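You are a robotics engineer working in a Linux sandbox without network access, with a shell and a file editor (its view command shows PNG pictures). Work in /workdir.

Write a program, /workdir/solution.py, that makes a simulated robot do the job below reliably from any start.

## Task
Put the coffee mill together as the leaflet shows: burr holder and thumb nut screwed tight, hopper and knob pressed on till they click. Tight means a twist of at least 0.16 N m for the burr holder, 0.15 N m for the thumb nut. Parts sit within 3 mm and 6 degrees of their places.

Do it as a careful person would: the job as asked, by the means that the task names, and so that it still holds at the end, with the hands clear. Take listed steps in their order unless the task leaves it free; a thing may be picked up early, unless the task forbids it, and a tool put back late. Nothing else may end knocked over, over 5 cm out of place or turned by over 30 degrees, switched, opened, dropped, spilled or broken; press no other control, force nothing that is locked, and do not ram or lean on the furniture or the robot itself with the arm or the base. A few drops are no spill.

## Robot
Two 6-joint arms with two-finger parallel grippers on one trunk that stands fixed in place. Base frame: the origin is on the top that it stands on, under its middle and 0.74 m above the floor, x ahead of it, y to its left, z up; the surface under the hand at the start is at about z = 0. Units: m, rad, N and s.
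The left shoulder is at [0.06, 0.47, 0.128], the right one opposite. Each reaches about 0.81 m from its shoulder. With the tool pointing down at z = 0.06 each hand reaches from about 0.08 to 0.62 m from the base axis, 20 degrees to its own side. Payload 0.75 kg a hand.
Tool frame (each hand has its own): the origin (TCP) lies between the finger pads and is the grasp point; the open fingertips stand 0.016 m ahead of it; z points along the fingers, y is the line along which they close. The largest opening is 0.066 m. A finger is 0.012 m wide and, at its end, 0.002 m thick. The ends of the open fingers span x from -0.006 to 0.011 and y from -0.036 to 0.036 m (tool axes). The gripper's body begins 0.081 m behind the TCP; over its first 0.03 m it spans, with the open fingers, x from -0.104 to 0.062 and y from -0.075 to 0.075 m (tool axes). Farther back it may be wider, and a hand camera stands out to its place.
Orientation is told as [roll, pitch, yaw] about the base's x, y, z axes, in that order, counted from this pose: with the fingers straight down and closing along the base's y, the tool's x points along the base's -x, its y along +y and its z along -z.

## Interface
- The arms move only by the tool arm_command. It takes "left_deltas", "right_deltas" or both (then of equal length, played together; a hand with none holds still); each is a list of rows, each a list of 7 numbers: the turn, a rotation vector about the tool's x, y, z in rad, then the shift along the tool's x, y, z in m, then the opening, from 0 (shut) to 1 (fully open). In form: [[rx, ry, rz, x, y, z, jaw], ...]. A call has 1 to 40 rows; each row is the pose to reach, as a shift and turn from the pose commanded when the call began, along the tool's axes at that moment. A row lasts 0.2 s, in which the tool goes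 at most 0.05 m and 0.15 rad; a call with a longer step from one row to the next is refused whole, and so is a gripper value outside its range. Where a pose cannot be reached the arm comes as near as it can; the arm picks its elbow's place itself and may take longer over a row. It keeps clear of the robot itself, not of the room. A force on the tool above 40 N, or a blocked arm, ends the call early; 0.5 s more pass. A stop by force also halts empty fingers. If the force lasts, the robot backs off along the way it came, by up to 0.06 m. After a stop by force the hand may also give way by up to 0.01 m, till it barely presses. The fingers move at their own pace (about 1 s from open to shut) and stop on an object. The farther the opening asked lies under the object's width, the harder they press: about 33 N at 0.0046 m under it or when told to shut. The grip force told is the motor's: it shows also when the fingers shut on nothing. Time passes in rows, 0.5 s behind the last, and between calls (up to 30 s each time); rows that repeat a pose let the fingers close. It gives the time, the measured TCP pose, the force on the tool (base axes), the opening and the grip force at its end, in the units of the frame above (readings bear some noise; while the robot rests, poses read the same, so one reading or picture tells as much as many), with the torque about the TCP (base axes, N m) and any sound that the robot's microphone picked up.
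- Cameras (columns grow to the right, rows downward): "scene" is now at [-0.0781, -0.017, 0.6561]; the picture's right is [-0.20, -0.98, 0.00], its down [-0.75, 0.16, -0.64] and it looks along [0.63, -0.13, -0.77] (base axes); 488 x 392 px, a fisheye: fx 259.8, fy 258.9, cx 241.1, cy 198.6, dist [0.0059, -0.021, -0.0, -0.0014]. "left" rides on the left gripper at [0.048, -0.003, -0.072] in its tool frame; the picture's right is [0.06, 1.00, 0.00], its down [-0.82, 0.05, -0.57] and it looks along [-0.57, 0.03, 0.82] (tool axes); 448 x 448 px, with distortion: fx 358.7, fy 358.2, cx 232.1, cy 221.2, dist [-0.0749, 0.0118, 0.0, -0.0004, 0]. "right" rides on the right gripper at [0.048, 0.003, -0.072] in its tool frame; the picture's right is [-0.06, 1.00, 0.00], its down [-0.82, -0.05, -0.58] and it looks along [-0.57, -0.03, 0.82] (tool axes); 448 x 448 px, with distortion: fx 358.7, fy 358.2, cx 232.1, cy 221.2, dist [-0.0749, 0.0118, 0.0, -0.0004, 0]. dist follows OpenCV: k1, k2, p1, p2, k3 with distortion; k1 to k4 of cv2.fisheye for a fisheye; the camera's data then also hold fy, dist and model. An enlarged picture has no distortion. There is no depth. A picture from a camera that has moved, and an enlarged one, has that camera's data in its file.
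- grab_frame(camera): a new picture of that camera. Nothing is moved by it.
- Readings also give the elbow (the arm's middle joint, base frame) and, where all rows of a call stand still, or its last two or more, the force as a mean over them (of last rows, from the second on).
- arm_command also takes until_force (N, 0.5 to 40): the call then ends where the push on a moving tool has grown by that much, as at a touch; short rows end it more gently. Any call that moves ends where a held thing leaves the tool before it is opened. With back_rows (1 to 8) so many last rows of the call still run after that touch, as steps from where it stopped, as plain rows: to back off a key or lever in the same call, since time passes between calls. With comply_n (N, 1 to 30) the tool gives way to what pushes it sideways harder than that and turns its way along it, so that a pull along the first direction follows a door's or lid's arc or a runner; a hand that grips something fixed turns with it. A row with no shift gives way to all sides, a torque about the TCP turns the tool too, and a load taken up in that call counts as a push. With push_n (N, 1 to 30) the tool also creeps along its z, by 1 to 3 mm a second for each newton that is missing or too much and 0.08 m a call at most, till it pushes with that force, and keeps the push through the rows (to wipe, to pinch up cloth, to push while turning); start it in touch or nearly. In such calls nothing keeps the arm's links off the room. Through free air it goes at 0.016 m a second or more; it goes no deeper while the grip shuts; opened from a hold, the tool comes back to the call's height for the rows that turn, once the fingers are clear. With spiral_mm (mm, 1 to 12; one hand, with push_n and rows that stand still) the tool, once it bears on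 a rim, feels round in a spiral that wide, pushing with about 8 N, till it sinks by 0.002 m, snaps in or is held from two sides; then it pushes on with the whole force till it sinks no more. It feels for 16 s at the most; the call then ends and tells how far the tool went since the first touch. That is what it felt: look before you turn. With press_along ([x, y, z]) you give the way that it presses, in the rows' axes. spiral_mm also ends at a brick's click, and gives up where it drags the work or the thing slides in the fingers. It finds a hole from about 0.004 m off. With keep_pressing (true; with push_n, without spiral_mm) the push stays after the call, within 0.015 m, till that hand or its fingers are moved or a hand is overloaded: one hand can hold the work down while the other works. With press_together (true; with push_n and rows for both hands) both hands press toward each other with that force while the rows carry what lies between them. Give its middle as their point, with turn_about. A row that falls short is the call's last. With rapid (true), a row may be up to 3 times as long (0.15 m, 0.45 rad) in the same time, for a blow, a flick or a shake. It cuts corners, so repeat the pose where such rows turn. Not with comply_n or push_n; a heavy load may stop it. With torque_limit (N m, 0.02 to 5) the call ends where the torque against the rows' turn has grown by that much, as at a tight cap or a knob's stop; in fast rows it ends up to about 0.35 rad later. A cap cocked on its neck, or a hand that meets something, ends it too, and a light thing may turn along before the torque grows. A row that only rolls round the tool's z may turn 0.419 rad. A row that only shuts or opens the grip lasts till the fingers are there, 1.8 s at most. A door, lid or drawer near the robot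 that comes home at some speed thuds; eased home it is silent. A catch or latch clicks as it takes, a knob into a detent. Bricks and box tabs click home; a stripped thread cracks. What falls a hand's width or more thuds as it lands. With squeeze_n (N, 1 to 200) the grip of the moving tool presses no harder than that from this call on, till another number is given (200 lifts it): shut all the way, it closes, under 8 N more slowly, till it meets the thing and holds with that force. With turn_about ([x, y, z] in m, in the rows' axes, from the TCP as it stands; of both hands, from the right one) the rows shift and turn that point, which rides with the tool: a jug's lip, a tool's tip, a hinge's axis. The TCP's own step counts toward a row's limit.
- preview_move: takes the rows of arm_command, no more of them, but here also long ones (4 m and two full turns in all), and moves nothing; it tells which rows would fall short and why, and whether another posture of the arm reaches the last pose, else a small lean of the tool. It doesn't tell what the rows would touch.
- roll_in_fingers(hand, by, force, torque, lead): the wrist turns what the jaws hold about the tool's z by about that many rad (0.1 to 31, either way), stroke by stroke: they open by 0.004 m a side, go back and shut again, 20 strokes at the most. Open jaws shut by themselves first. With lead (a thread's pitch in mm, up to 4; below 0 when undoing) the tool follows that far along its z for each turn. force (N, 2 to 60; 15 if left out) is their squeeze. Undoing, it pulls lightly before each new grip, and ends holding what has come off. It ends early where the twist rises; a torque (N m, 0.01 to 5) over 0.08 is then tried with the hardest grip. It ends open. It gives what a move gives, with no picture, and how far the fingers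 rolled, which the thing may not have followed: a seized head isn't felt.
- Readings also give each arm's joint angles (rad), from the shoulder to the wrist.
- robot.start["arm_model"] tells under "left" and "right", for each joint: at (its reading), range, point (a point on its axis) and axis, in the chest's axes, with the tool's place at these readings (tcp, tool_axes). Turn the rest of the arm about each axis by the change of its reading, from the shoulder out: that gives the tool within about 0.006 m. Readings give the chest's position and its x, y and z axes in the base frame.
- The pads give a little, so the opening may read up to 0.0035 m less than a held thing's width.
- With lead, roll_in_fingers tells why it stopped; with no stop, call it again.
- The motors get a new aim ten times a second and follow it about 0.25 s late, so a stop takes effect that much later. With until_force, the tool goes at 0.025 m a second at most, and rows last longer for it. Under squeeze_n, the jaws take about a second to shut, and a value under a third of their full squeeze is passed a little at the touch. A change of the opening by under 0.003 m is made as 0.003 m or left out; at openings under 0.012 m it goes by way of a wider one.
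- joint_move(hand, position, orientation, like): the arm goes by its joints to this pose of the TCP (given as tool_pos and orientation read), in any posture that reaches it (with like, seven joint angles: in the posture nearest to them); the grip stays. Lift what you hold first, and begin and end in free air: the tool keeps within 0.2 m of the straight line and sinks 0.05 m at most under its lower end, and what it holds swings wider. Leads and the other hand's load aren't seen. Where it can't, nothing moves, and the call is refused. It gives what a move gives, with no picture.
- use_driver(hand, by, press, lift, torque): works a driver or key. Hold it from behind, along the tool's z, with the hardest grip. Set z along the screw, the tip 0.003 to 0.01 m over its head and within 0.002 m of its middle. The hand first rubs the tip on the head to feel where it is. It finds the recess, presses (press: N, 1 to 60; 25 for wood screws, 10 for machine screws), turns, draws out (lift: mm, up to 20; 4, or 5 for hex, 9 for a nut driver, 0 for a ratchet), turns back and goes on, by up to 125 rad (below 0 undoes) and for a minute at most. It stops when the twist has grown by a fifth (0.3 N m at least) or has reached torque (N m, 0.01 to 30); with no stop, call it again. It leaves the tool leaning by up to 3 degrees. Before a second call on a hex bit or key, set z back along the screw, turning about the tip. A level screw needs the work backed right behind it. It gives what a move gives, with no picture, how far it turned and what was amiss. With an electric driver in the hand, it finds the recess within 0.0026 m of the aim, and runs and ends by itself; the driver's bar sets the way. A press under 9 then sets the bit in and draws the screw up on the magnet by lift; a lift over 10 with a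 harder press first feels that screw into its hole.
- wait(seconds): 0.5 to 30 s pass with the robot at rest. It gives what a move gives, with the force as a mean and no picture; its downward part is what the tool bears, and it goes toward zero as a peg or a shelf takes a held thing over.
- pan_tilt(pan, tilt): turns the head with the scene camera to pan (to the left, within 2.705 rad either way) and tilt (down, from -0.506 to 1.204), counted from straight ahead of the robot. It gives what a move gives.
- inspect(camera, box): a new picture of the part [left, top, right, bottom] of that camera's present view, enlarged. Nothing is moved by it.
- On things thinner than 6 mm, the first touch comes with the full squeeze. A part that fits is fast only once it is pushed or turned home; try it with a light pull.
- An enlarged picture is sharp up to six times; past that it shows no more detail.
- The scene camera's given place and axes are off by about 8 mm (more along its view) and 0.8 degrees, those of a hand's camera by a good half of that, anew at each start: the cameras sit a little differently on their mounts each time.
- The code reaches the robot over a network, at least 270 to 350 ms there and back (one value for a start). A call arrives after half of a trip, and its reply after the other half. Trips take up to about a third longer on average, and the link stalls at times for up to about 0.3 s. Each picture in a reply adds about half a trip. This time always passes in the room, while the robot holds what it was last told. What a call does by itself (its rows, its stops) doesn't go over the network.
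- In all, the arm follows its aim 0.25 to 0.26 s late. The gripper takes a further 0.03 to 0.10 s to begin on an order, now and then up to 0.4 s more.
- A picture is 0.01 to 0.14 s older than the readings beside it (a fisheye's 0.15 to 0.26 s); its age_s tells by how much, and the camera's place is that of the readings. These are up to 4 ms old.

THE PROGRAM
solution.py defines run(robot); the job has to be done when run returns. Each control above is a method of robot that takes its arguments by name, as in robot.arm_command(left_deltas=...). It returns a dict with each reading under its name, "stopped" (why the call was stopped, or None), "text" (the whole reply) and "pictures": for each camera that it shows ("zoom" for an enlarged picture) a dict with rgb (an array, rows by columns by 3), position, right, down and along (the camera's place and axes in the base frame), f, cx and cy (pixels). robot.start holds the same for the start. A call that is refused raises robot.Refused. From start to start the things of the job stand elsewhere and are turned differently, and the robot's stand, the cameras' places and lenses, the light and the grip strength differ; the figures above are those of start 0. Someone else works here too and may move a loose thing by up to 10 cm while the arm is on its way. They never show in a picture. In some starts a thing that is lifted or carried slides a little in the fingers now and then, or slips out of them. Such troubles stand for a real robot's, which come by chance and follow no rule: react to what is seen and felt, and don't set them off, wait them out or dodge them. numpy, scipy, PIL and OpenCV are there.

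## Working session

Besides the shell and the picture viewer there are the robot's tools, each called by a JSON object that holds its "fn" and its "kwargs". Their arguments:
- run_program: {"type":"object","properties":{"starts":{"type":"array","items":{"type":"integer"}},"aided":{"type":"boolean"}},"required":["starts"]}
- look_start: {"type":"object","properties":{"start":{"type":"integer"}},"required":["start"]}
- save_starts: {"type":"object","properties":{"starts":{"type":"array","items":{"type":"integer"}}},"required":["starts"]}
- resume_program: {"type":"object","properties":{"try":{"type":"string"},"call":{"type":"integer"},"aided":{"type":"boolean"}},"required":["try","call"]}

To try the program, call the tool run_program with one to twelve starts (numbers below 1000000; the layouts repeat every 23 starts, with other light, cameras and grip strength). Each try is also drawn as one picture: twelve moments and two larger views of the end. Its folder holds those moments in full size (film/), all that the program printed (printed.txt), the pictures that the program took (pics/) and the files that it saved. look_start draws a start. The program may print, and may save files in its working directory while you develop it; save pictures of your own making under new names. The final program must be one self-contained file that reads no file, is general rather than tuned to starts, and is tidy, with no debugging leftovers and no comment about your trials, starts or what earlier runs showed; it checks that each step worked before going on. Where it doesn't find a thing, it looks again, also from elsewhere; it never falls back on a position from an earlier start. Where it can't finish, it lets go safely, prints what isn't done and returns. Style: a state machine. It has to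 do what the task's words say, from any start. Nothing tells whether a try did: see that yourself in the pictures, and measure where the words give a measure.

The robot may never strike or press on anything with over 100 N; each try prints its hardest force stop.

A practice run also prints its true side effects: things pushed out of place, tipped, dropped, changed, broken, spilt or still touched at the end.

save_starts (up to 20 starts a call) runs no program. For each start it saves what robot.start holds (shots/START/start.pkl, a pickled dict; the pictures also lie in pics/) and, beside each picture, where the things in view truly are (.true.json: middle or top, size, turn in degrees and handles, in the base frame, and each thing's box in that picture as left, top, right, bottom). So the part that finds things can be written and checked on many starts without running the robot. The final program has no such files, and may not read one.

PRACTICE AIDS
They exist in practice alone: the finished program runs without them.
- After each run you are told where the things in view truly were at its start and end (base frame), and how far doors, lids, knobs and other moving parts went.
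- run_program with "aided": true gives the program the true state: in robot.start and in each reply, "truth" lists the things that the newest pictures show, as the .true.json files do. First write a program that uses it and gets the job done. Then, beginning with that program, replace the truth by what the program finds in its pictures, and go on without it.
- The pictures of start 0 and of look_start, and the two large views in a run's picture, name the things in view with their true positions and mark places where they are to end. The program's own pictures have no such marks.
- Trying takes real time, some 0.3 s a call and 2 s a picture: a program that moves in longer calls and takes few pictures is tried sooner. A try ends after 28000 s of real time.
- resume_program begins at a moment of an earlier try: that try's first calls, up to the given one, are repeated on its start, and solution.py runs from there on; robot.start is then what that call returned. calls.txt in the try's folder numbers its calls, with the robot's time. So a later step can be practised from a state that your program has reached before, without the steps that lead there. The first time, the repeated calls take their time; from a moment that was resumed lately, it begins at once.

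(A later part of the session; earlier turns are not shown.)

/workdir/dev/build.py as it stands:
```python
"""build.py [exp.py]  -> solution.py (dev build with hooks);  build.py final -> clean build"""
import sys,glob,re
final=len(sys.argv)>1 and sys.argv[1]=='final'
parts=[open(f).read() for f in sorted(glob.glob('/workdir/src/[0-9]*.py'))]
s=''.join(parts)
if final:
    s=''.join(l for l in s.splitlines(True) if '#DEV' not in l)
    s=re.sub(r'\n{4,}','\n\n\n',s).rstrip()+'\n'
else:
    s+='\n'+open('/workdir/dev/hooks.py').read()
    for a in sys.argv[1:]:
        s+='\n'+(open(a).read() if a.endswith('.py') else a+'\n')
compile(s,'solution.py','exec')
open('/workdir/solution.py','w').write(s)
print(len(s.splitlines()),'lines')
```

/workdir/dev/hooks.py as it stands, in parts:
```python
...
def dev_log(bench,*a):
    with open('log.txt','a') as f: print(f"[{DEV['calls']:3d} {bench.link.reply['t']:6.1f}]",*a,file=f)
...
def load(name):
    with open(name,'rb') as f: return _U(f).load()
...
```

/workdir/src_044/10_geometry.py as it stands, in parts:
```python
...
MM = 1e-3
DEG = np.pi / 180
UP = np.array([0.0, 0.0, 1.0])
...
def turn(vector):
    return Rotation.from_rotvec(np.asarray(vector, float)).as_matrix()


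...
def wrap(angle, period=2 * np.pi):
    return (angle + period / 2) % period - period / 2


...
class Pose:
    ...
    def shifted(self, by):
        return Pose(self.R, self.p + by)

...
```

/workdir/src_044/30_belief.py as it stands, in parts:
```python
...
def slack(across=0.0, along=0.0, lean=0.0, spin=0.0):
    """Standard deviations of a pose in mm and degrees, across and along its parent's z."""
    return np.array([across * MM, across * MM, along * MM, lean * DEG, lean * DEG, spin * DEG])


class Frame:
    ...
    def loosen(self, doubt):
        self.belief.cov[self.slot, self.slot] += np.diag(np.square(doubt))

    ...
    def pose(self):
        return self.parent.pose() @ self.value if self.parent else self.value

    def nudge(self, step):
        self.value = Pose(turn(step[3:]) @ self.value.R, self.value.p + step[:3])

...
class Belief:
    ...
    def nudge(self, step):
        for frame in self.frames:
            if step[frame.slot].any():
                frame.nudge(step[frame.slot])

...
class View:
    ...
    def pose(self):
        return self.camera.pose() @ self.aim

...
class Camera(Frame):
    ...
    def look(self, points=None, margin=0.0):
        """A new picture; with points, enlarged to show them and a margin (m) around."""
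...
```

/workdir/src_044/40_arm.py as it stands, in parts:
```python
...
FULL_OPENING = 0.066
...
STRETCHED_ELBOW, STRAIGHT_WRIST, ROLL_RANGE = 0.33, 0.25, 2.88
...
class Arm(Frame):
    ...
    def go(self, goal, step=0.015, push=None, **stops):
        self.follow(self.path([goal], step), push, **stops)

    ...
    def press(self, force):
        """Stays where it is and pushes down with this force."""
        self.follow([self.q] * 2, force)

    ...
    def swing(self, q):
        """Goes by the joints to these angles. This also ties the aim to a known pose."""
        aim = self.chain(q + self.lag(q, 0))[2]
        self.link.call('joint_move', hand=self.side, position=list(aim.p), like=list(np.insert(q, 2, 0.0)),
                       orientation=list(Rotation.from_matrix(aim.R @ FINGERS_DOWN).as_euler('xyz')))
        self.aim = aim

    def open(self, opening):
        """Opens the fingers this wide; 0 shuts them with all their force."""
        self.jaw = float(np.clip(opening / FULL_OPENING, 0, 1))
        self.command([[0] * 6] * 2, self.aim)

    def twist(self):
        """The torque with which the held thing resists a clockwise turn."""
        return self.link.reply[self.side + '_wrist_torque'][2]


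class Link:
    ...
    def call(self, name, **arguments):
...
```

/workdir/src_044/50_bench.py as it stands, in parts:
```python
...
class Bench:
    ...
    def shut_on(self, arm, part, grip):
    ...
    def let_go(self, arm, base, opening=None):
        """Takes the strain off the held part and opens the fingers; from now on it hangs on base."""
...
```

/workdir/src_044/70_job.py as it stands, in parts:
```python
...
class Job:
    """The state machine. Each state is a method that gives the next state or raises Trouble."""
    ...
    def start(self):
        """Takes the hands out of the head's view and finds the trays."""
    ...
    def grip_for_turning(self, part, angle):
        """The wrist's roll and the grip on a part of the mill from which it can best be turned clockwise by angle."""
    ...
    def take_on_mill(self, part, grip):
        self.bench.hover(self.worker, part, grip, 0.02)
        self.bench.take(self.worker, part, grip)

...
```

```bash
cd /workdir && cat dev/hooks.py; cat dev/ed.py; sed -n 1,60p src/50_bench.py; grep -h "width nut" runs/04[01]*/log.txt | awk '{print $NF}' | sort -n | uniq -c | awk '{printf "%s ",$2}' | cut -c1-600; for d in runs/04[01]_*; do grep -h "width nut" $d/log.txt | tail -1; done
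```

```text
from PIL import Image
import pickle, time, os, glob, traceback
np.set_printoptions(precision=2,suppress=True,linewidth=200)
NAMES={'coffee mill jar':'jar','burr holder':'holder','mill spindle':'spindle','ring burr':'ring','mill hopper':'hopper','mill crank':'crank','thumb nut':'nut','crank knob':'knob'}
def truth_pose(t):
    p=np.array([*t['centre'][:2],t['foot_top_z'][0]]); R=about_z(t['yaw']*DEG)
    if t['name']=='mill crank': p=p-R[:,0]*0.0404
    return Pose(R,p)
def draw(view,bodies,scale=1):
    im=cv2.resize(view.rgb,None,fx=scale,fy=scale,interpolation=cv2.INTER_CUBIC)
    for b in bodies:
        if b.shape is None: continue
        _,uv,_=view.edges(b,max(2,7/scale))
        for u,v in (uv+0.5)*scale-0.5: cv2.circle(im,(int(round(u*4)),int(round(v*4))),3,(0,255,255),-1,cv2.LINE_AA,2)
    return Image.fromarray(im)
DEV=dict(calls=0,views=0,scores=[],truth={},seen={})
def dev_log(bench,*a):
    with open('log.txt','a') as f: print(f"[{DEV['calls']:3d} {bench.link.reply['t']:6.1f}]",*a,file=f)
def ps(p):
    return f"{np.round(p.p*1000,1).tolist()} lean {np.round(np.degrees(p.axis[:2]),1).tolist()} yaw {np.degrees(p.yaw):.1f}"
class _P(pickle.Pickler):
    def persistent_id(self,o):
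        if isinstance(o,type) and o.__name__ in globals() and globals()[o.__name__] is o: return ('c',o.__name__)
        if isinstance(o,State): return ('e',o.name)
        if o is DEV.get('robot') and o is not None: return ('r',)
        if isinstance(o,Spec): return ('p',[n for n,s in SPECS.items() if s is o][0])
        if isinstance(o,np.ndarray) and o.ndim==3 and o.size>100000: return ('n',)
        if isinstance(o,np.ndarray) and o.ndim==2 and o.size>100000: return ('n',)
        if isinstance(o,Shape):
            for n,s in SHAPES.items():
                if s is o: return ('s',n)
            return ('h',2*abs(o.lines[0][0][1])+0.00014)
class _U(pickle.Unpickler):
    def persistent_load(self,i):
        k=i[0]
        return globals()[i[1]] if k=='c' else SHAPES[i[1]] if k=='s' else State[i[1]] if k=='e' else SPECS[i[1]] if k=='p' else None if k=='n' else hand_shape(i[1]) if k=='h' else DEV.get('robot')
def save(o,name):
    with open(name,'wb') as f: _P(f).dump(o)
def load(name):
    with open(name,'rb') as f: return _U(f).load()
def dev_score(part,score): DEV['scores'].append(f"{getattr(part,'name','hand')}:{score:.2f}")
def dev_before(bench): DEV['before']=bench.belief.snapshot()
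def dev_scores(parts,scores,weights,gain=None):
    DEV['scores'].append(('' if gain is None else '| ')+' '.join(f"{p.name}:{s:.2f}"+(f"/{w*w:.0f}" if gain is None and (s<0.68) else '') for p,s,w in zip(parts,scores,weights))+('' if gain is None else f" gain {gain:.2f}"+('!' if gain>0.04 else '')))
def dev_follow(arm,path,heading,push):
    with open('follow.pkl','ab') as f: pickle.dump(dict(call=DEV['calls'],t=arm.link.reply['t'],side=arm.side,q0=DEV['q0'][0],aim0=arm.solve(DEV['q0'][1],DEV['q0'][0]),path=np.array(path),heading=heading,push=push,q=arm.q,trim=arm.trim.copy(),lag=arm.lag(path[-1],heading),mid=arm.lag(path[-1],0),load=arm.load and arm.load.name,reply={k:v for k,v in arm.link.reply.items() if k.startswith(arm.side)}),f)
def dev_spin(part,spin,scores): DEV['scores'].append(f"spin({part.name}):{np.degrees(spin):.0f}/{max(scores):.2f}/{np.median(scores):.2f}")
def dev_finds(bench,finds):
    DEV['finds']=finds
    if finds: dev_log(bench,'finds',' '.join(f"{p.name}:{s:.2f}@{q.p[0]*1000:.0f},{q.p[1]*1000:.0f}/{np.degrees(q.lean):.0f}" for s,q,_,p in sorted(finds,key=lambda f:-f[0]) if s>0.5))
def dev_view(bench,view,bodies):
    DEV['views']+=1
    tag=f"v{DEV['views']:03d}_{view.camera.name[0]}_{'-'.join(getattr(b,'name','hand') for b in bodies)}"
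    os.makedirs('views',exist_ok=True)
    view.before=DEV.pop('before',None)
    save((bench,view,cv2.imencode('.png',view.rgb)[1].tobytes(),dict(DEV['seen'])),'views/'+tag+'.pkl')
    dev_log(bench,'   ',tag[:6],' '.join(DEV['scores'])); DEV['scores'].clear()
def load_view(name):
    b,v,png,v_truth=load(name); v.rgb=cv2.imdecode(np.frombuffer(png,np.uint8),1); v.__dict__.pop('grain',None); v.truth=v_truth
    v.smooth=cv2.GaussianBlur(v.rgb.astype(np.float32),(0,0),0.8); return b,v
def dev_state(job):
    DEV['robot']=job.link.robot; name=job.to_do[0].name if job.to_do else '-'
    dev_log(job.bench,'STATE',job.state.name,name,job.worker.side,f'cpu {time.process_time():.0f}')
    save((job,{k:DEV[k] for k in('calls','views')}),f"cp_{DEV['calls']:04d}_{job.state.name}_{name}.pkl")
    if DEV.get('stop') and DEV['stop'](job): job.state=State.END; raise StopIteration
def dev_trace(t):
    if not isinstance(t,Trouble): traceback.print_exc()
def dev_miss(b,arm,g,tag=''):
    t=arm.tool.pose(); dev_log(b,'miss',tag,arm.side,(t.p-g.p)*1000,np.degrees(turn_vector(t.R@g.R.T)),dev_force(b,arm))
def dev_force(b,arm):
    r=b.link.reply; s=arm.side
    return f"F {np.round(r.get(s+'_mean force',r[s+'_wrist_force']),1).tolist()} T {r[s+'_wrist_torque']}"
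_call=Link.call
def _counted(self,name,**kw):
    DEV['calls']+=1
    r=_call(self,name,**kw)
    if r.get('truth') and r.get('pictures'):
        DEV['seen']={NAMES[t['name']]:t for t in r['truth'] if t['name'] in NAMES}; DEV['truth'].update(DEV['seen'])
    with open('replies.txt','a') as f: f.write(f"--- {DEV['calls']} {name} { {k:(v if 'deltas' not in k else len(v)) for k,v in kw.items()} }\n{r['text']}\n")
    if r.get('stopped') or r.get('heard'):
        with open('log.txt','a') as f: print(f"[{DEV['calls']:3d}] stopped:",r.get('stopped'),'heard:',r.get('heard'),file=f)
    return r
Link.call=_counted
def resume(robot,run,call,state=''):
    DEV['robot']=robot
    job,d=load(sorted(glob.glob(f'/workdir/runs/{run}*/cp_{call:04d}_{state}*.pkl'),key=os.path.getmtime)[-1]); DEV.update(d)
    job.link.robot=robot
    for c in job.bench.belief.frames:
        if isinstance(c,Camera): c.lens['rgb']=np.zeros((392,488,3) if c.name=='scene' else (448,448,3),np.uint8)
    return job
def run(robot):
    DEV['robot']=robot
    try: (resume(robot,*DEV['resume']) if 'resume' in DEV else Job(robot)).run()
    except StopIteration: pass
def sub(f,a,b,n=1):
    s=open(f).read(); assert s.count(a)>=1,(f,a); assert n==0 or s.count(a)==n,(f,a,s.count(a)); open(f,'w').write(s.replace(a,b))
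def span(f,a,b,new):
    s=open(f).read(); assert s.count(a)==1,(a,s.count(a)); i=s.index(a); j=s.index(b,i+1) if b else len(s); open(f,'w').write(s[:i]+new+s[j:])
G,S,B,A,N,F,J=['/workdir/src/'+x for x in '10_geometry.py 20_shapes.py 30_belief.py 40_arm.py 50_bench.py 60_finder.py 70_job.py'.split()]
# ---------------------------------------------------------------- parts

@dataclass
class Spec:
    """How a part is held and where it goes, in mm and degrees. Heights on the base are those of the part's foot."""
    tips: float  # height of the fingertips on the part
    width: float  # between the pads when it is held
    opening: float  # of the fingers on their way to it
    base: str  # the part that it goes on
    marks: tuple  # the parts to see it against
    gates: tuple  # heights at which it has to be lined up
    rest: float  # height when it is put on
    seat: float  # height when it is fastened
    skew: float = 90  # how far the grip may be turned from the part's x
    key: float = 0  # it fits every so many degrees (0: any way round)
    period: float = 0  # it looks the same every so many degrees (0: it is round)
    x: float = 0  # of its place on the base
    stray: float = 7  # put on, it lies no farther than this from its place
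    sag: float = 5  # and leans no more than this


SPECS = {
    'jar': Spec(63, 48.5, 66, '', (), (2,), 0, 0, stray=30),
    'holder': Spec(18.5, 48.6, 66, 'jar', ('jar',), (72,), 65, 59, skew=50, period=180),
    'spindle': Spec(40, 9.5, 36, 'holder', ('holder',), (29,), 17, 17, period=90),
    'ring': Spec(13.5, 38.4, 54, 'holder', ('holder', 'spindle'), (100, 29), 17, 17, skew=35, key=180, period=180),
    'hopper': Spec(30, 57.8, 66, 'holder', ('holder', 'spindle'), (100, 58, 33), 18.3, 17.2),
    'crank': Spec(3, 17.9, 40, 'spindle', ('hopper', 'spindle'), (83, 70), 58, 58, skew=0, key=90, period=360, sag=14),
    'nut': Spec(3.5, 22.6, 38, 'spindle', ('hopper', 'crank', 'spindle'), (83,), 76, 70, sag=15),
    'knob': Spec(17, 26.6, 48, 'crank', ('crank',), (26,), 10, 6.3, x=79.6, sag=10),
}


@dataclass
class Fall:
    """How a part that has fallen over lies and is gripped, in mm and degrees."""
    waist: tuple  # the point between the pads
    lies: tuple = ((90, 0, 0), (180, 0, 0))  # its turns out of the upright
    rising: tuple = (2, 1)  # of these axes, the first that lies level is the next to be raised


FALLS = {
    'jar': Fall((0, 0, 30)),
    'holder': Fall((0, 0, 9)),
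    'spindle': Fall((0, 0, 26), ((97, 0, 0),)),
    'ring': Fall((0, 0, 11)),
    'hopper': Fall((0, 0, 25)),
    'crank': Fall((35, 0, 3), ((90, 0, 0), (-90, 0, 0), (0, 189, 0), (0, -90, 0)), (0, 2)),
    'nut': Fall((0, 0, 7)),
    'knob': Fall((0, 0, 21), ((79, 0, 0), (180, 0, 0))),
}
TIP_FROM, TIP_TO = -38 * DEG, 52 * DEG


class Part(Frame):
    """A part of the mill. It hangs on nothing while it lies about, else on a tool or on its base."""

    def __init__(self, belief, name, base):
        super().__init__(belief, None, Pose(), slack())
        self.name, self.spec, self.fall, self.base = name, SPECS[name], FALLS[name], base
28.5 28.8 29.0 29.2 29.3 29.6 30.4 30.5 30.6 30.7 30.8 30.9 31.0 31.1 31.2 31.3 31.5 31.6 32.3 32.4 32.5 32.6 32.7 32.8 32.9 33.0 33.1 33.2 33.3 33.4 33.5 33.6 33.7 
[530 1136.0] width nut 0.0228 33.1
[597 1231.8] width nut 0.0229 32.9
[567 1151.6] width nut 0.0227 33.2
[546 1158.0] width nut 0.0224 32.6
[598 1366.0] width nut 0.0226 32.8
[564 1188.5] width nut 0.0222 33.0
[581 1260.3] width nut 0.0228 28.5
[522 1117.7] width nut 0.0228 32.8
[522 1108.9] width nut 0.0226 32.6
[581 1253.5] width nut 0.0223 30.7
[547 1164.8] width nut 0.0222 32.9
[584 1214.9] width nut 0.023 30.6
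[577 1249.6] width nut 0.0227 33.1
[531 1222.2] width nut 0.0228 33.1
[661 1348.5] width nut 0.0224 33.0
[544 1191.9] width nut 0.0227 32.7
[560 1214.6] width nut 0.0229 32.7
[573 1206.8] width nut 0.0228 33.0
[555 1181.2] width nut 0.0229 32.9
[662 1635.3] width nut 0.0229 32.5
[502 1108.4] width nut 0.0228 31.2
[531 1158.9] width nut 0.0226 32.9
[543 1102.6] width nut 0.0227 33.0
```

```bash
cd /workdir && cat > dev/x_nut5.py <<'E'
_prep=Job.prepare
def _prepare(self):
    self.to_do=[p for p in self.to_do if p.name!='ring']
    return _prep(self)
Job.prepare=_prepare
_spin=Job.choose_spin
def _choose(self):
    spin=_spin(self)
    if self.part.name!='nut': return spin
    t=DEV['truth']; off_n=t['nut']['yaw']-np.degrees(self.part.pose().yaw)
    self.helper.camera.look(); off_s=DEV['truth']['spindle']['yaw']-np.degrees(self.part.base.pose().yaw)
    ns=np.degrees(spin)+off_n-off_s
    return spin+wrap(18-ns,30)*DEG
Job.choose_spin=_choose
_screw0=Job.screw
def _screw(self):
    if self.part.name!='nut': return _screw0(self)
    bench,arm,part,h=self.bench,self.worker,self.part,self.helper
    sp=self.parts['spindle']
    mode=MODES[int(os.getcwd().split('start')[-1])] if 'start' in os.getcwd() else MODES[sorted(MODES)[int(abs(self.link.start['left_tool_pos'][0])*1e4)%len(MODES)]]
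    def ns():
        h.camera.look(); t=DEV['truth']; return t['nut']['yaw']-t['spindle']['yaw']
    st=dict(last=ns(),total=0.0,t0=0.0)
    dev_log(bench,'PROBE placed',mode,os.getcwd(),st['last'],DEV['truth']['nut']['centre'])
    def note(tag,expect=0.0):
        T=arm.twist(); a=ns(); t=DEV['truth']
        st['total']+=expect+wrap(st['last']-a-expect,360); st['last']=a
        dev_log(bench,'PROBE',tag,f"rolled {np.degrees(arm.rolled):.1f} T {T:.2f} over6 {st['total']-2160:.0f} n-c {wrap(t['nut']['yaw']-t['crank']['yaw'],30):.0f} c-s {wrap(t['crank']['yaw']-t['spindle']['yaw'],90):.0f} crank {t['crank']['yaw']:.0f} tilts {t['crank']['tilt']} {t['nut']['tilt']} {t['jar']['tilt']} nut {t['nut']['centre']} sp {t['spindle']['centre'][2]}")
    def release():
        turned=np.radians(st['total']-st['t0']); st['t0']=st['total']
        part.nudge([0,0,-turned/2/np.pi*MM,0,0,-turned]); part.loosen(slack(spin=4)); sp.loosen(slack(0,0,.5,6)); self.parts['jar'].loosen(slack(2))
        if arm.load: bench.let_go(arm, part.base, 36 * MM)
        else: arm.open(36*MM)
    def regrip(angle):
        roll, grip = self.grip_for_turning(part, angle)
        arm.roll(roll - arm.rolled); self.look(); bench.shut_on(arm, part, grip)
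    def rif(by,torque):
        arm.load=None
        r=self.link.call('roll_in_fingers',hand=arm.side,by=by,force=30,torque=torque,lead=1)
        dev_log(bench,'PROBE riftext',[l for l in r['text'].splitlines() if not l.startswith(('left','right','chest','head','t:'))])
        arm.jaw=arm.width/FULL_OPENING; arm.swing(arm.q)
    def helper_grip(dz):
        h.open(0); dev_log(bench,'PROBE helper width',h.width)
        sp.loosen(slack(0,0,.5,8)); self.parts['jar'].loosen(slack(2))
    try:
        self.take_on_mill(part, self.grip_for_turning(part, 2 * ROLL_RANGE)[1]); note('gripped')
        while st['total']<2160-105:
            arm.press(2); before=arm.rolled
            arm.roll(min(ROLL_RANGE-0.1-before,np.radians(2160-95-st['total'])),0.3,0.18); note('stroke',np.degrees(arm.rolled-before))
            release()
            if st['total']>=2160-105 and mode=='grip': helper_grip(0)
            regrip(2*ROLL_RANGE if st['total']<2160-105 else 0.0 if mode=='rif' else 5.0)
        before=arm.rolled; left=np.radians(2160+140-st['total'])
        if mode=='rif':
            rif(left+0.3,0.28); note('approach rif',180)
        else:
            arm.press(15 if mode=='push' else 2)
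            if mode=='grip': h.go(h.tool.pose().shifted(1.5*MM*UP),push=0)
            fired=arm.roll(left,{'fast':0.4,'mid':0.15}.get(mode,0.05),0.27); note(f'approach {mode} {fired}',np.degrees(arm.rolled-before)-20)
        release()
        if mode=='grip': h.open(36*MM)
        for trick in ('plain','push','pull','tilt','lift','sink','rif'):
            for again in range(3):
                t1=st['total']
                if trick in('lift','sink'): helper_grip(0)
                regrip(1.0)
                home=h.tool.pose()
                arm.press({'push':15,'tilt':10}.get(trick,2))
                if trick=='pull': arm.go(arm.tool.pose().shifted(2*MM*UP),push=0)
                if trick=='tilt': arm.go(arm.tool.pose()@Pose(turn(np.array([2.5*DEG,0,0]))),push=10)
                if trick in('lift','sink'): h.go(home.shifted((2 if trick=='lift' else -2)*MM*UP),push=0)
                before=arm.rolled
                if trick=='rif': rif(0.5,0.3); fired=None
                else: fired=arm.roll(0.35,0.02,0.28)
                note(f'{trick} {fired} went {np.degrees(arm.rolled-before):.1f}')
                if trick in('lift','sink'): h.go(home,push=0)
                release()
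                if trick in('lift','sink'): h.open(36*MM)
                if st['total']-t1<4: break
    except Trouble as t: print(t); dev_log(bench,'PROBE trouble',t)
    raise StopIteration
Job.screw=_screw
MODES={110:'fast',113:'fast',114:'rif',117:'rif',118:'push',119:'grip',127:'mid',130:'plain'}
E
grep -n "def wrap" -A4 src/10_geometry.py; grep -n "def turn(" -A6 src/10_geometry.py; head -3 runs/048_start2/log.txt; grep -rn "getcwd" runs/*/log.txt | head -2; grep -h "Traceback" -A3 runs/0*/printed.txt | head -8; cat runs/048_start2/printed.txt | head; ls runs/048_start2 | head
```

```text
47:def wrap(angle, period=2 * np.pi):
48-    return (angle + period / 2) % period - period / 2
49-
50-
51-def bearing(v):
35:def turn(vector):
36-    return Rotation.from_rotvec(np.asarray(vector, float)).as_matrix()
37-
38-
39-def turn_vector(R):
40-    return Rotation.from_matrix(R).as_rotvec()
41-
[176  404.1] STATE PREPARE ring right cpu 0
[176  404.1] travel left 1 5.0 [117.4, 166.5, 158.5] lean [6.8, -32.1] yaw 102.0
[177  410.0] STATE PICK hopper right cpu 0
Traceback (most recent call last):
--
Traceback (most recent call last):
the nut has left the left hand
calls.txt
cp_0176_PREPARE_ring.pkl
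cp_0177_PICK_hopper.pkl
cp_0189_INSERT_hopper.pkl
cp_0227_CHECK_hopper.pkl
cp_0229_FASTEN_hopper.pkl
cp_0242_CHECK_hopper.pkl
cp_0244_PICK_crank.pkl
cp_0244_PREPARE_crank.pkl
cp_0252_INSERT_crank.pkl
```

```bash
cd /workdir && python3 - <<'E'
import pickle
modes={0:'fast',1:'fast',2:'rif',3:'rif',5:'push',7:'grip',10:'mid',11:'plain'}
tab={}
for k,m in modes.items():
    s=pickle.load(open(f'shots/{k}/start.pkl','rb')); tab[tuple(s['left_tool_pos'])]=m
t=open('dev/x_nut5.py').read()
i=t.index("    mode=MODES["); j=t.index("\n",i)
t=t[:i]+"    mode=MODES[min(MODES,key=lambda p:np.linalg.norm(np.subtract(p,self.link.start['left_tool_pos'])))]"+t[j:]
i=t.index("MODES={110"); t=t[:i]+f"MODES={tab}\n"
open('dev/x_nut5.py','w').write(t); print(tab)
E
python3 dev/build.py dev/x_nut5.py
```

```text
{(0.3399, 0.0998, 0.2317): 'fast', (0.3966, 0.4703, 0.2793): 'fast', (0.3254, 0.1414, 0.2818): 'rif', (0.4315, 0.3855, 0.2333): 'rif', (0.3266, 0.1382, 0.2329): 'push', (0.2727, 0.0985, 0.2837): 'grip', (0.3132, 0.1668, 0.2804): 'mid', (0.3292, 0.1315, 0.232): 'plain'}
2152 lines
```

{"fn": "run_program", "kwargs": {"starts": [0,1,2,3,5,7,10,11], "aided": true}}

```text
start 0: the program ran to its end; ended at 1227 s after 613 calls; force stops 0; side effects: none; picture: runs/049_start0/film.png
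truly, at the start (base frame, m): coffee mill jar middle [0.342, -0.188, 0.036], turned 24.0 degrees; mill spindle middle [0.369, -0.361, 0.045], turned 81.0 degrees; ring burr middle [0.379, 0.129, 0.015], turned 122.0 degrees; mill crank middle [0.275, -0.397, 0.017], turned -95.0 degrees; burr holder middle [0.296, 0.041, 0.019], turned 92.0 degrees; mill hopper middle [0.352, -0.449, 0.029], turned 81.0 degrees; thumb nut middle [0.386, 0.042, 0.013], turned 92.0 degrees; crank knob middle [0.289, 0.131, 0.021], turned 92.0 degrees; dish tray middle [0.336, 0.085, 0.006], turned -88.0 degrees; leaflet middle [0.59, -0.186, 0.133], turned -80.0 degrees; dish tray middle [0.317, -0.403, 0.006], turned -99.0 degrees; checked tea towel middle [0.309, 0.495, 0.021], its own corners [[0.298, 0.499, 0.001], [0.382, 0.561, 0.001], [0.266, 0.584, 0.001], [0.289, 0.328, 0.001]], 29% lying open
truly, at the end (base frame, m): coffee mill jar middle [0.17, 0.001, 0.036], turned -142.0 degrees; mill spindle middle [0.169, 0.0, 0.118], turned 145.0 degrees; mill crank middle [0.149, -0.036, 0.147], turned -120.0 degrees; burr holder middle [0.17, 0.001, 0.074], turned -104.0 degrees; mill hopper middle [0.17, 0.001, 0.102], turned 98.0 degrees; thumb nut middle [0.169, 0.0, 0.155], turned 0.0 degrees; crank knob middle [0.289, 0.131, 0.021], turned 92.0 degrees; dish tray middle [0.336, 0.085, 0.006], turned -88.0 degrees; dish tray middle [0.317, -0.403, 0.006], turned -99.0 degrees
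insert: the jar has left the right hand

start 1: the program ran to its end; ended at 1198 s after 564 calls; force stops 0; side effects: none; picture: runs/049_start1/film.png
truly, at the start (base frame, m): coffee mill jar middle [0.334, -0.287, 0.036], turned 151.0 degrees; mill spindle middle [0.359, -0.43, 0.045], turned 104.0 degrees; ring burr middle [0.382, 0.025, 0.015], turned 110.0 degrees; mill crank middle [0.287, -0.5, 0.017], turned -72.0 degrees; burr holder middle [0.282, -0.043, 0.019], turned 80.0 degrees; mill hopper middle [0.378, -0.518, 0.029], turned 104.0 degrees; thumb nut middle [0.371, -0.061, 0.013], turned 80.0 degrees; crank knob middle [0.294, 0.046, 0.021], turned 80.0 degrees; checked tea towel middle [0.309, 0.395, 0.021], its own corners [[0.298, 0.399, 0.001], [0.382, 0.461, 0.001], [0.266, 0.484, 0.001], [0.289, 0.228, 0.001]], 29% lying open; dish tray middle [0.327, -0.489, 0.006], turned -76.0 degrees; leaflet middle [0.579, -0.344, 0.133], turned -92.0 degrees; dish tray middle [0.331, -0.008, 0.006], turned -100.0 degrees
truly, at the end (base frame, m): coffee mill jar middle [0.155, -0.005, 0.036], turned 93.0 degrees; mill spindle middle [0.155, -0.005, 0.118], turned 173.0 degrees; mill crank middle [0.155, 0.036, 0.147], turned 89.0 degrees; burr holder middle [0.155, -0.005, 0.074], turned -154.0 degrees; mill hopper middle [0.155, -0.005, 0.102], turned 142.0 degrees; thumb nut middle [0.155, -0.004, 0.155], turned -31.0 degrees; crank knob middle [0.294, 0.046, 0.021], turned 80.0 degrees; dish tray middle [0.331, -0.008, 0.006], turned -100.0 degrees; checked tea towel middle [0.309, 0.395, 0.021], its own corners [[0.298, 0.399, 0.001], [0.382, 0.461, 0.001], [0.266, 0.484, 0.001], [0.289, 0.228, 0.001]], 29%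 lying open
pick: not in its place any more: crank

start 2: the program ran to its end; ended at 1095 s after 523 calls; force stops 0; side effects: none; picture: runs/049_start2/film.png
truly, at the start (base frame, m): coffee mill jar middle [0.295, -0.132, 0.036], turned 67.0 degrees; mill spindle middle [0.403, -0.272, 0.045], turned 73.0 degrees; ring burr middle [0.372, 0.181, 0.015], turned 142.0 degrees; mill crank middle [0.305, -0.294, 0.017], turned -103.0 degrees; burr holder middle [0.323, 0.071, 0.019], turned 112.0 degrees; mill hopper middle [0.373, -0.357, 0.029], turned 73.0 degrees; thumb nut middle [0.407, 0.102, 0.013], turned 112.0 degrees; crank knob middle [0.286, 0.153, 0.021], turned 112.0 degrees; dish tray middle [0.346, 0.125, 0.006], turned -68.0 degrees; dish tray middle [0.345, -0.306, 0.006], turned -107.0 degrees; leaflet middle [0.592, -0.2, 0.133], turned -86.0 degrees
truly, at the end (base frame, m): coffee mill jar middle [0.165, 0.001, 0.036], turned -9.0 degrees; mill spindle middle [0.165, 0.0, 0.118], turned 58.0 degrees; mill crank middle [0.146, -0.037, 0.147], turned -117.0 degrees; burr holder middle [0.165, 0.001, 0.074], turned -55.0 degrees; mill hopper middle [0.165, 0.001, 0.102], turned 67.0 degrees; thumb nut middle [0.164, -0.001, 0.156], turned 63.0 degrees; crank knob middle [0.286, 0.153, 0.021], turned 112.0 degrees; dish tray middle [0.346, 0.125, 0.006], turned -68.0 degrees; dish tray middle [0.345, -0.306, 0.006], turned -107.0 degrees

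start 3: the program ran to its end; ended at 1088 s after 551 calls; force stops 0; side effects: none; picture: runs/049_start3/film.png
truly, at the start (base frame, m): coffee mill jar middle [0.296, -0.022, 0.036], turned 143.0 degrees; mill spindle middle [0.377, -0.165, 0.045], turned 84.0 degrees; ring burr middle [0.376, 0.209, 0.015], turned 117.0 degrees; mill crank middle [0.286, -0.207, 0.017], turned -92.0 degrees; burr holder middle [0.285, 0.129, 0.019], turned 87.0 degrees; mill hopper middle [0.366, -0.254, 0.029], turned 84.0 degrees; thumb nut middle [0.375, 0.122, 0.013], turned 87.0 degrees; crank knob middle [0.286, 0.219, 0.021], turned 87.0 degrees; dish tray middle [0.328, -0.211, 0.006], turned -96.0 degrees; checked tea towel middle [0.309, 0.595, 0.021], its own corners [[0.298, 0.599, 0.001], [0.382, 0.661, 0.001], [0.266, 0.684, 0.001], [0.289, 0.428, 0.001]], 29% lying open; leaflet middle [0.559, 0.021, 0.133], turned -96.0 degrees; dish tray middle [0.329, 0.169, 0.006], turned -93.0 degrees
truly, at the end (base frame, m): coffee mill jar middle [0.165, 0.004, 0.036], turned 52.0 degrees; mill spindle middle [0.165, 0.004, 0.118], turned 57.0 degrees; mill crank middle [0.145, -0.033, 0.147], turned -118.0 degrees; burr holder middle [0.165, 0.004, 0.074], turned -70.0 degrees; mill hopper middle [0.165, 0.004, 0.102], turned 48.0 degrees; thumb nut middle [0.164, 0.003, 0.155], turned 2.0 degrees; crank knob middle [0.286, 0.219, 0.021], turned 87.0 degrees; dish tray middle [0.328, -0.211, 0.006], turned -96.0 degrees; dish tray middle [0.329, 0.169, 0.006], turned -93.0 degrees; leaflet middle [0.559, 0.021, 0.133], turned -96.0 degrees

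start 5: the program ran to its end; ended at 1268 s after 616 calls; force stops 0; side effects: none; picture: runs/049_start5/film.png
truly, at the start (base frame, m): coffee mill jar middle [0.294, -0.104, 0.036], turned 131.0 degrees; mill spindle middle [0.374, -0.308, 0.045], turned 85.0 degrees; ring burr middle [0.36, 0.144, 0.015], turned 131.0 degrees; mill crank middle [0.282, -0.35, 0.017], turned -91.0 degrees; burr holder middle [0.29, 0.046, 0.019], turned 101.0 degrees; mill hopper middle [0.362, -0.397, 0.029], turned 85.0 degrees; thumb nut middle [0.379, 0.059, 0.013], turned 101.0 degrees; crank knob middle [0.271, 0.134, 0.021], turned 101.0 degrees; dish tray middle [0.324, 0.095, 0.006], turned -79.0 degrees; leaflet middle [0.556, -0.09, 0.133], turned -94.0 degrees; dish tray middle [0.324, -0.353, 0.006], turned -95.0 degrees; checked tea towel middle [0.309, 0.494, 0.021], its own corners [[0.298, 0.499, 0.001], [0.382, 0.561, 0.001], [0.266, 0.584, 0.001], [0.289, 0.328, 0.001]], 29% lying open
truly, at the end (base frame, m): coffee mill jar middle [0.162, -0.002, 0.036], turned 4.0 degrees; mill spindle middle [0.161, -0.003, 0.118], turned 146.0 degrees; mill crank middle [0.142, -0.04, 0.147], turned -118.0 degrees; burr holder middle [0.162, -0.002, 0.074], turned -76.0 degrees; mill hopper middle [0.162, -0.002, 0.102], turned 73.0 degrees; thumb nut middle [0.161, -0.004, 0.155], turned 32.0 degrees; crank knob middle [0.271, 0.134, 0.021], turned 101.0 degrees; dish tray middle [0.324, 0.095, 0.006], turned -79.0 degrees; dish tray middle [0.324, -0.353, 0.006], turned -95.0 degrees; leaflet middle [0.556, -0.09, 0.133], turned -94.0 degrees

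start 7: the program ran to its end; ended at 1213 s after 571 calls; force stops 0; side effects: none; picture: runs/049_start7/film.png
truly, at the start (base frame, m): coffee mill jar middle [0.292, -0.106, 0.036], turned 33.0 degrees; mill spindle middle [0.352, -0.311, 0.045], turned 92.0 degrees; ring burr middle [0.391, 0.113, 0.015], turned 99.0 degrees; mill crank middle [0.266, -0.365, 0.017], turned -84.0 degrees; burr holder middle [0.28, 0.066, 0.019], turned 69.0 degrees; mill hopper middle [0.352, -0.401, 0.029], turned 92.0 degrees; thumb nut middle [0.363, 0.031, 0.013], turned 69.0 degrees; crank knob middle [0.31, 0.151, 0.021], turned 69.0 degrees; dish tray middle [0.334, 0.09, 0.006], turned -111.0 degrees; leaflet middle [0.582, -0.048, 0.133], turned -91.0 degrees; dish tray middle [0.309, -0.362, 0.006], turned -88.0 degrees
truly, at the end (base frame, m): coffee mill jar middle [0.16, 0.003, 0.036], turned -50.0 degrees; mill spindle middle [0.16, 0.002, 0.118], turned 155.0 degrees; mill crank middle [0.147, -0.037, 0.147], turned -109.0 degrees; burr holder middle [0.16, 0.003, 0.074], turned -56.0 degrees; mill hopper middle [0.16, 0.003, 0.102], turned 63.0 degrees; thumb nut middle [0.16, 0.001, 0.156], turned 12.0 degrees; crank knob middle [0.31, 0.151, 0.021], turned 69.0 degrees; dish tray middle [0.334, 0.09, 0.006], turned -111.0 degrees; dish tray middle [0.309, -0.362, 0.006], turned -88.0 degrees; leaflet middle [0.582, -0.048, 0.133], turned -91.0 degrees

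start 10: the program ran to its end; ended at 1145 s after 584 calls; force stops 0; side effects: none; picture: runs/049_start10/film.png
truly, at the start (base frame, m): coffee mill jar middle [0.276, -0.106, 0.036], turned 48.0 degrees; mill spindle middle [0.367, -0.298, 0.045], turned 95.0 degrees; ring burr middle [0.362, 0.214, 0.015], turned 122.0 degrees; mill crank middle [0.284, -0.356, 0.017], turned -81.0 degrees; burr holder middle [0.277, 0.128, 0.019], turned 92.0 degrees; mill hopper middle [0.372, -0.388, 0.029], turned 95.0 degrees; thumb nut middle [0.367, 0.127, 0.013], turned 92.0 degrees; crank knob middle [0.272, 0.218, 0.021], turned 92.0 degrees; dish tray middle [0.318, 0.171, 0.006], turned -88.0 degrees; leaflet middle [0.597, -0.071, 0.133], turned -88.0 degrees; dish tray middle [0.326, -0.352, 0.006], turned -85.0 degrees
truly, at the end (base frame, m): coffee mill jar middle [0.165, 0.005, 0.036], turned -13.0 degrees; mill spindle middle [0.165, 0.005, 0.118], turned 143.0 degrees; ring burr middle [0.362, 0.214, 0.015], turned 122.0 degrees; mill crank middle [0.143, -0.031, 0.147], turned -122.0 degrees; burr holder middle [0.165, 0.005, 0.074], turned -47.0 degrees; mill hopper middle [0.165, 0.005, 0.102], turned 80.0 degrees; thumb nut middle [0.164, 0.004, 0.156], turned -2.0 degrees; crank knob middle [0.272, 0.218, 0.021], turned 92.0 degrees; dish tray middle [0.318, 0.171, 0.006], turned -88.0 degrees; dish tray middle [0.326, -0.352, 0.006], turned -85.0 degrees; leaflet middle [0.597, -0.071, 0.133], turned -88.0 degrees

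start 11: the program ran to its end; ended at 1533 s after 787 calls; force stops 0; side effects: none; picture: runs/049_start11/film.png
truly, at the start (base frame, m): coffee mill jar middle [0.303, -0.156, 0.036], turned -113.0 degrees; mill spindle middle [0.38, -0.361, 0.045], turned 90.0 degrees; ring burr middle [0.38, 0.099, 0.015], turned 107.0 degrees; mill crank middle [0.293, -0.411, 0.017], turned -86.0 degrees; burr holder middle [0.277, 0.036, 0.019], turned 77.0 degrees; mill hopper middle [0.376, -0.45, 0.029], turned 90.0 degrees; thumb nut middle [0.364, 0.014, 0.013], turned 77.0 degrees; crank knob middle [0.294, 0.125, 0.021], turned 77.0 degrees; dish tray middle [0.327, 0.068, 0.006], turned -103.0 degrees; dish tray middle [0.335, -0.41, 0.006], turned -90.0 degrees; leaflet middle [0.591, -0.129, 0.133], turned -99.0 degrees; checked tea towel middle [0.309, 0.444, 0.021], its own corners [[0.298, 0.449, 0.001], [0.382, 0.511, 0.001], [0.266, 0.534, 0.001], [0.289, 0.278, 0.001]], 29% lying open
truly, at the end (base frame, m): coffee mill jar middle [0.166, 0.001, 0.036], turned 175.0 degrees; mill spindle middle [0.165, 0.0, 0.118], turned 147.0 degrees; mill crank middle [0.147, -0.037, 0.147], turned -117.0 degrees; burr holder middle [0.166, 0.001, 0.074], turned -63.0 degrees; mill hopper middle [0.166, 0.001, 0.102], turned 42.0 degrees; thumb nut middle [0.165, -0.001, 0.156], turned 3.0 degrees; crank knob middle [0.294, 0.125, 0.021], turned 77.0 degrees; dish tray middle [0.327, 0.068, 0.006], turned -103.0 degrees; dish tray middle [0.335, -0.41, 0.006], turned -90.0 degrees; leaflet middle [0.591, -0.129, 0.133], turned -99.0 degrees
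insert: the hopper does not go in
```

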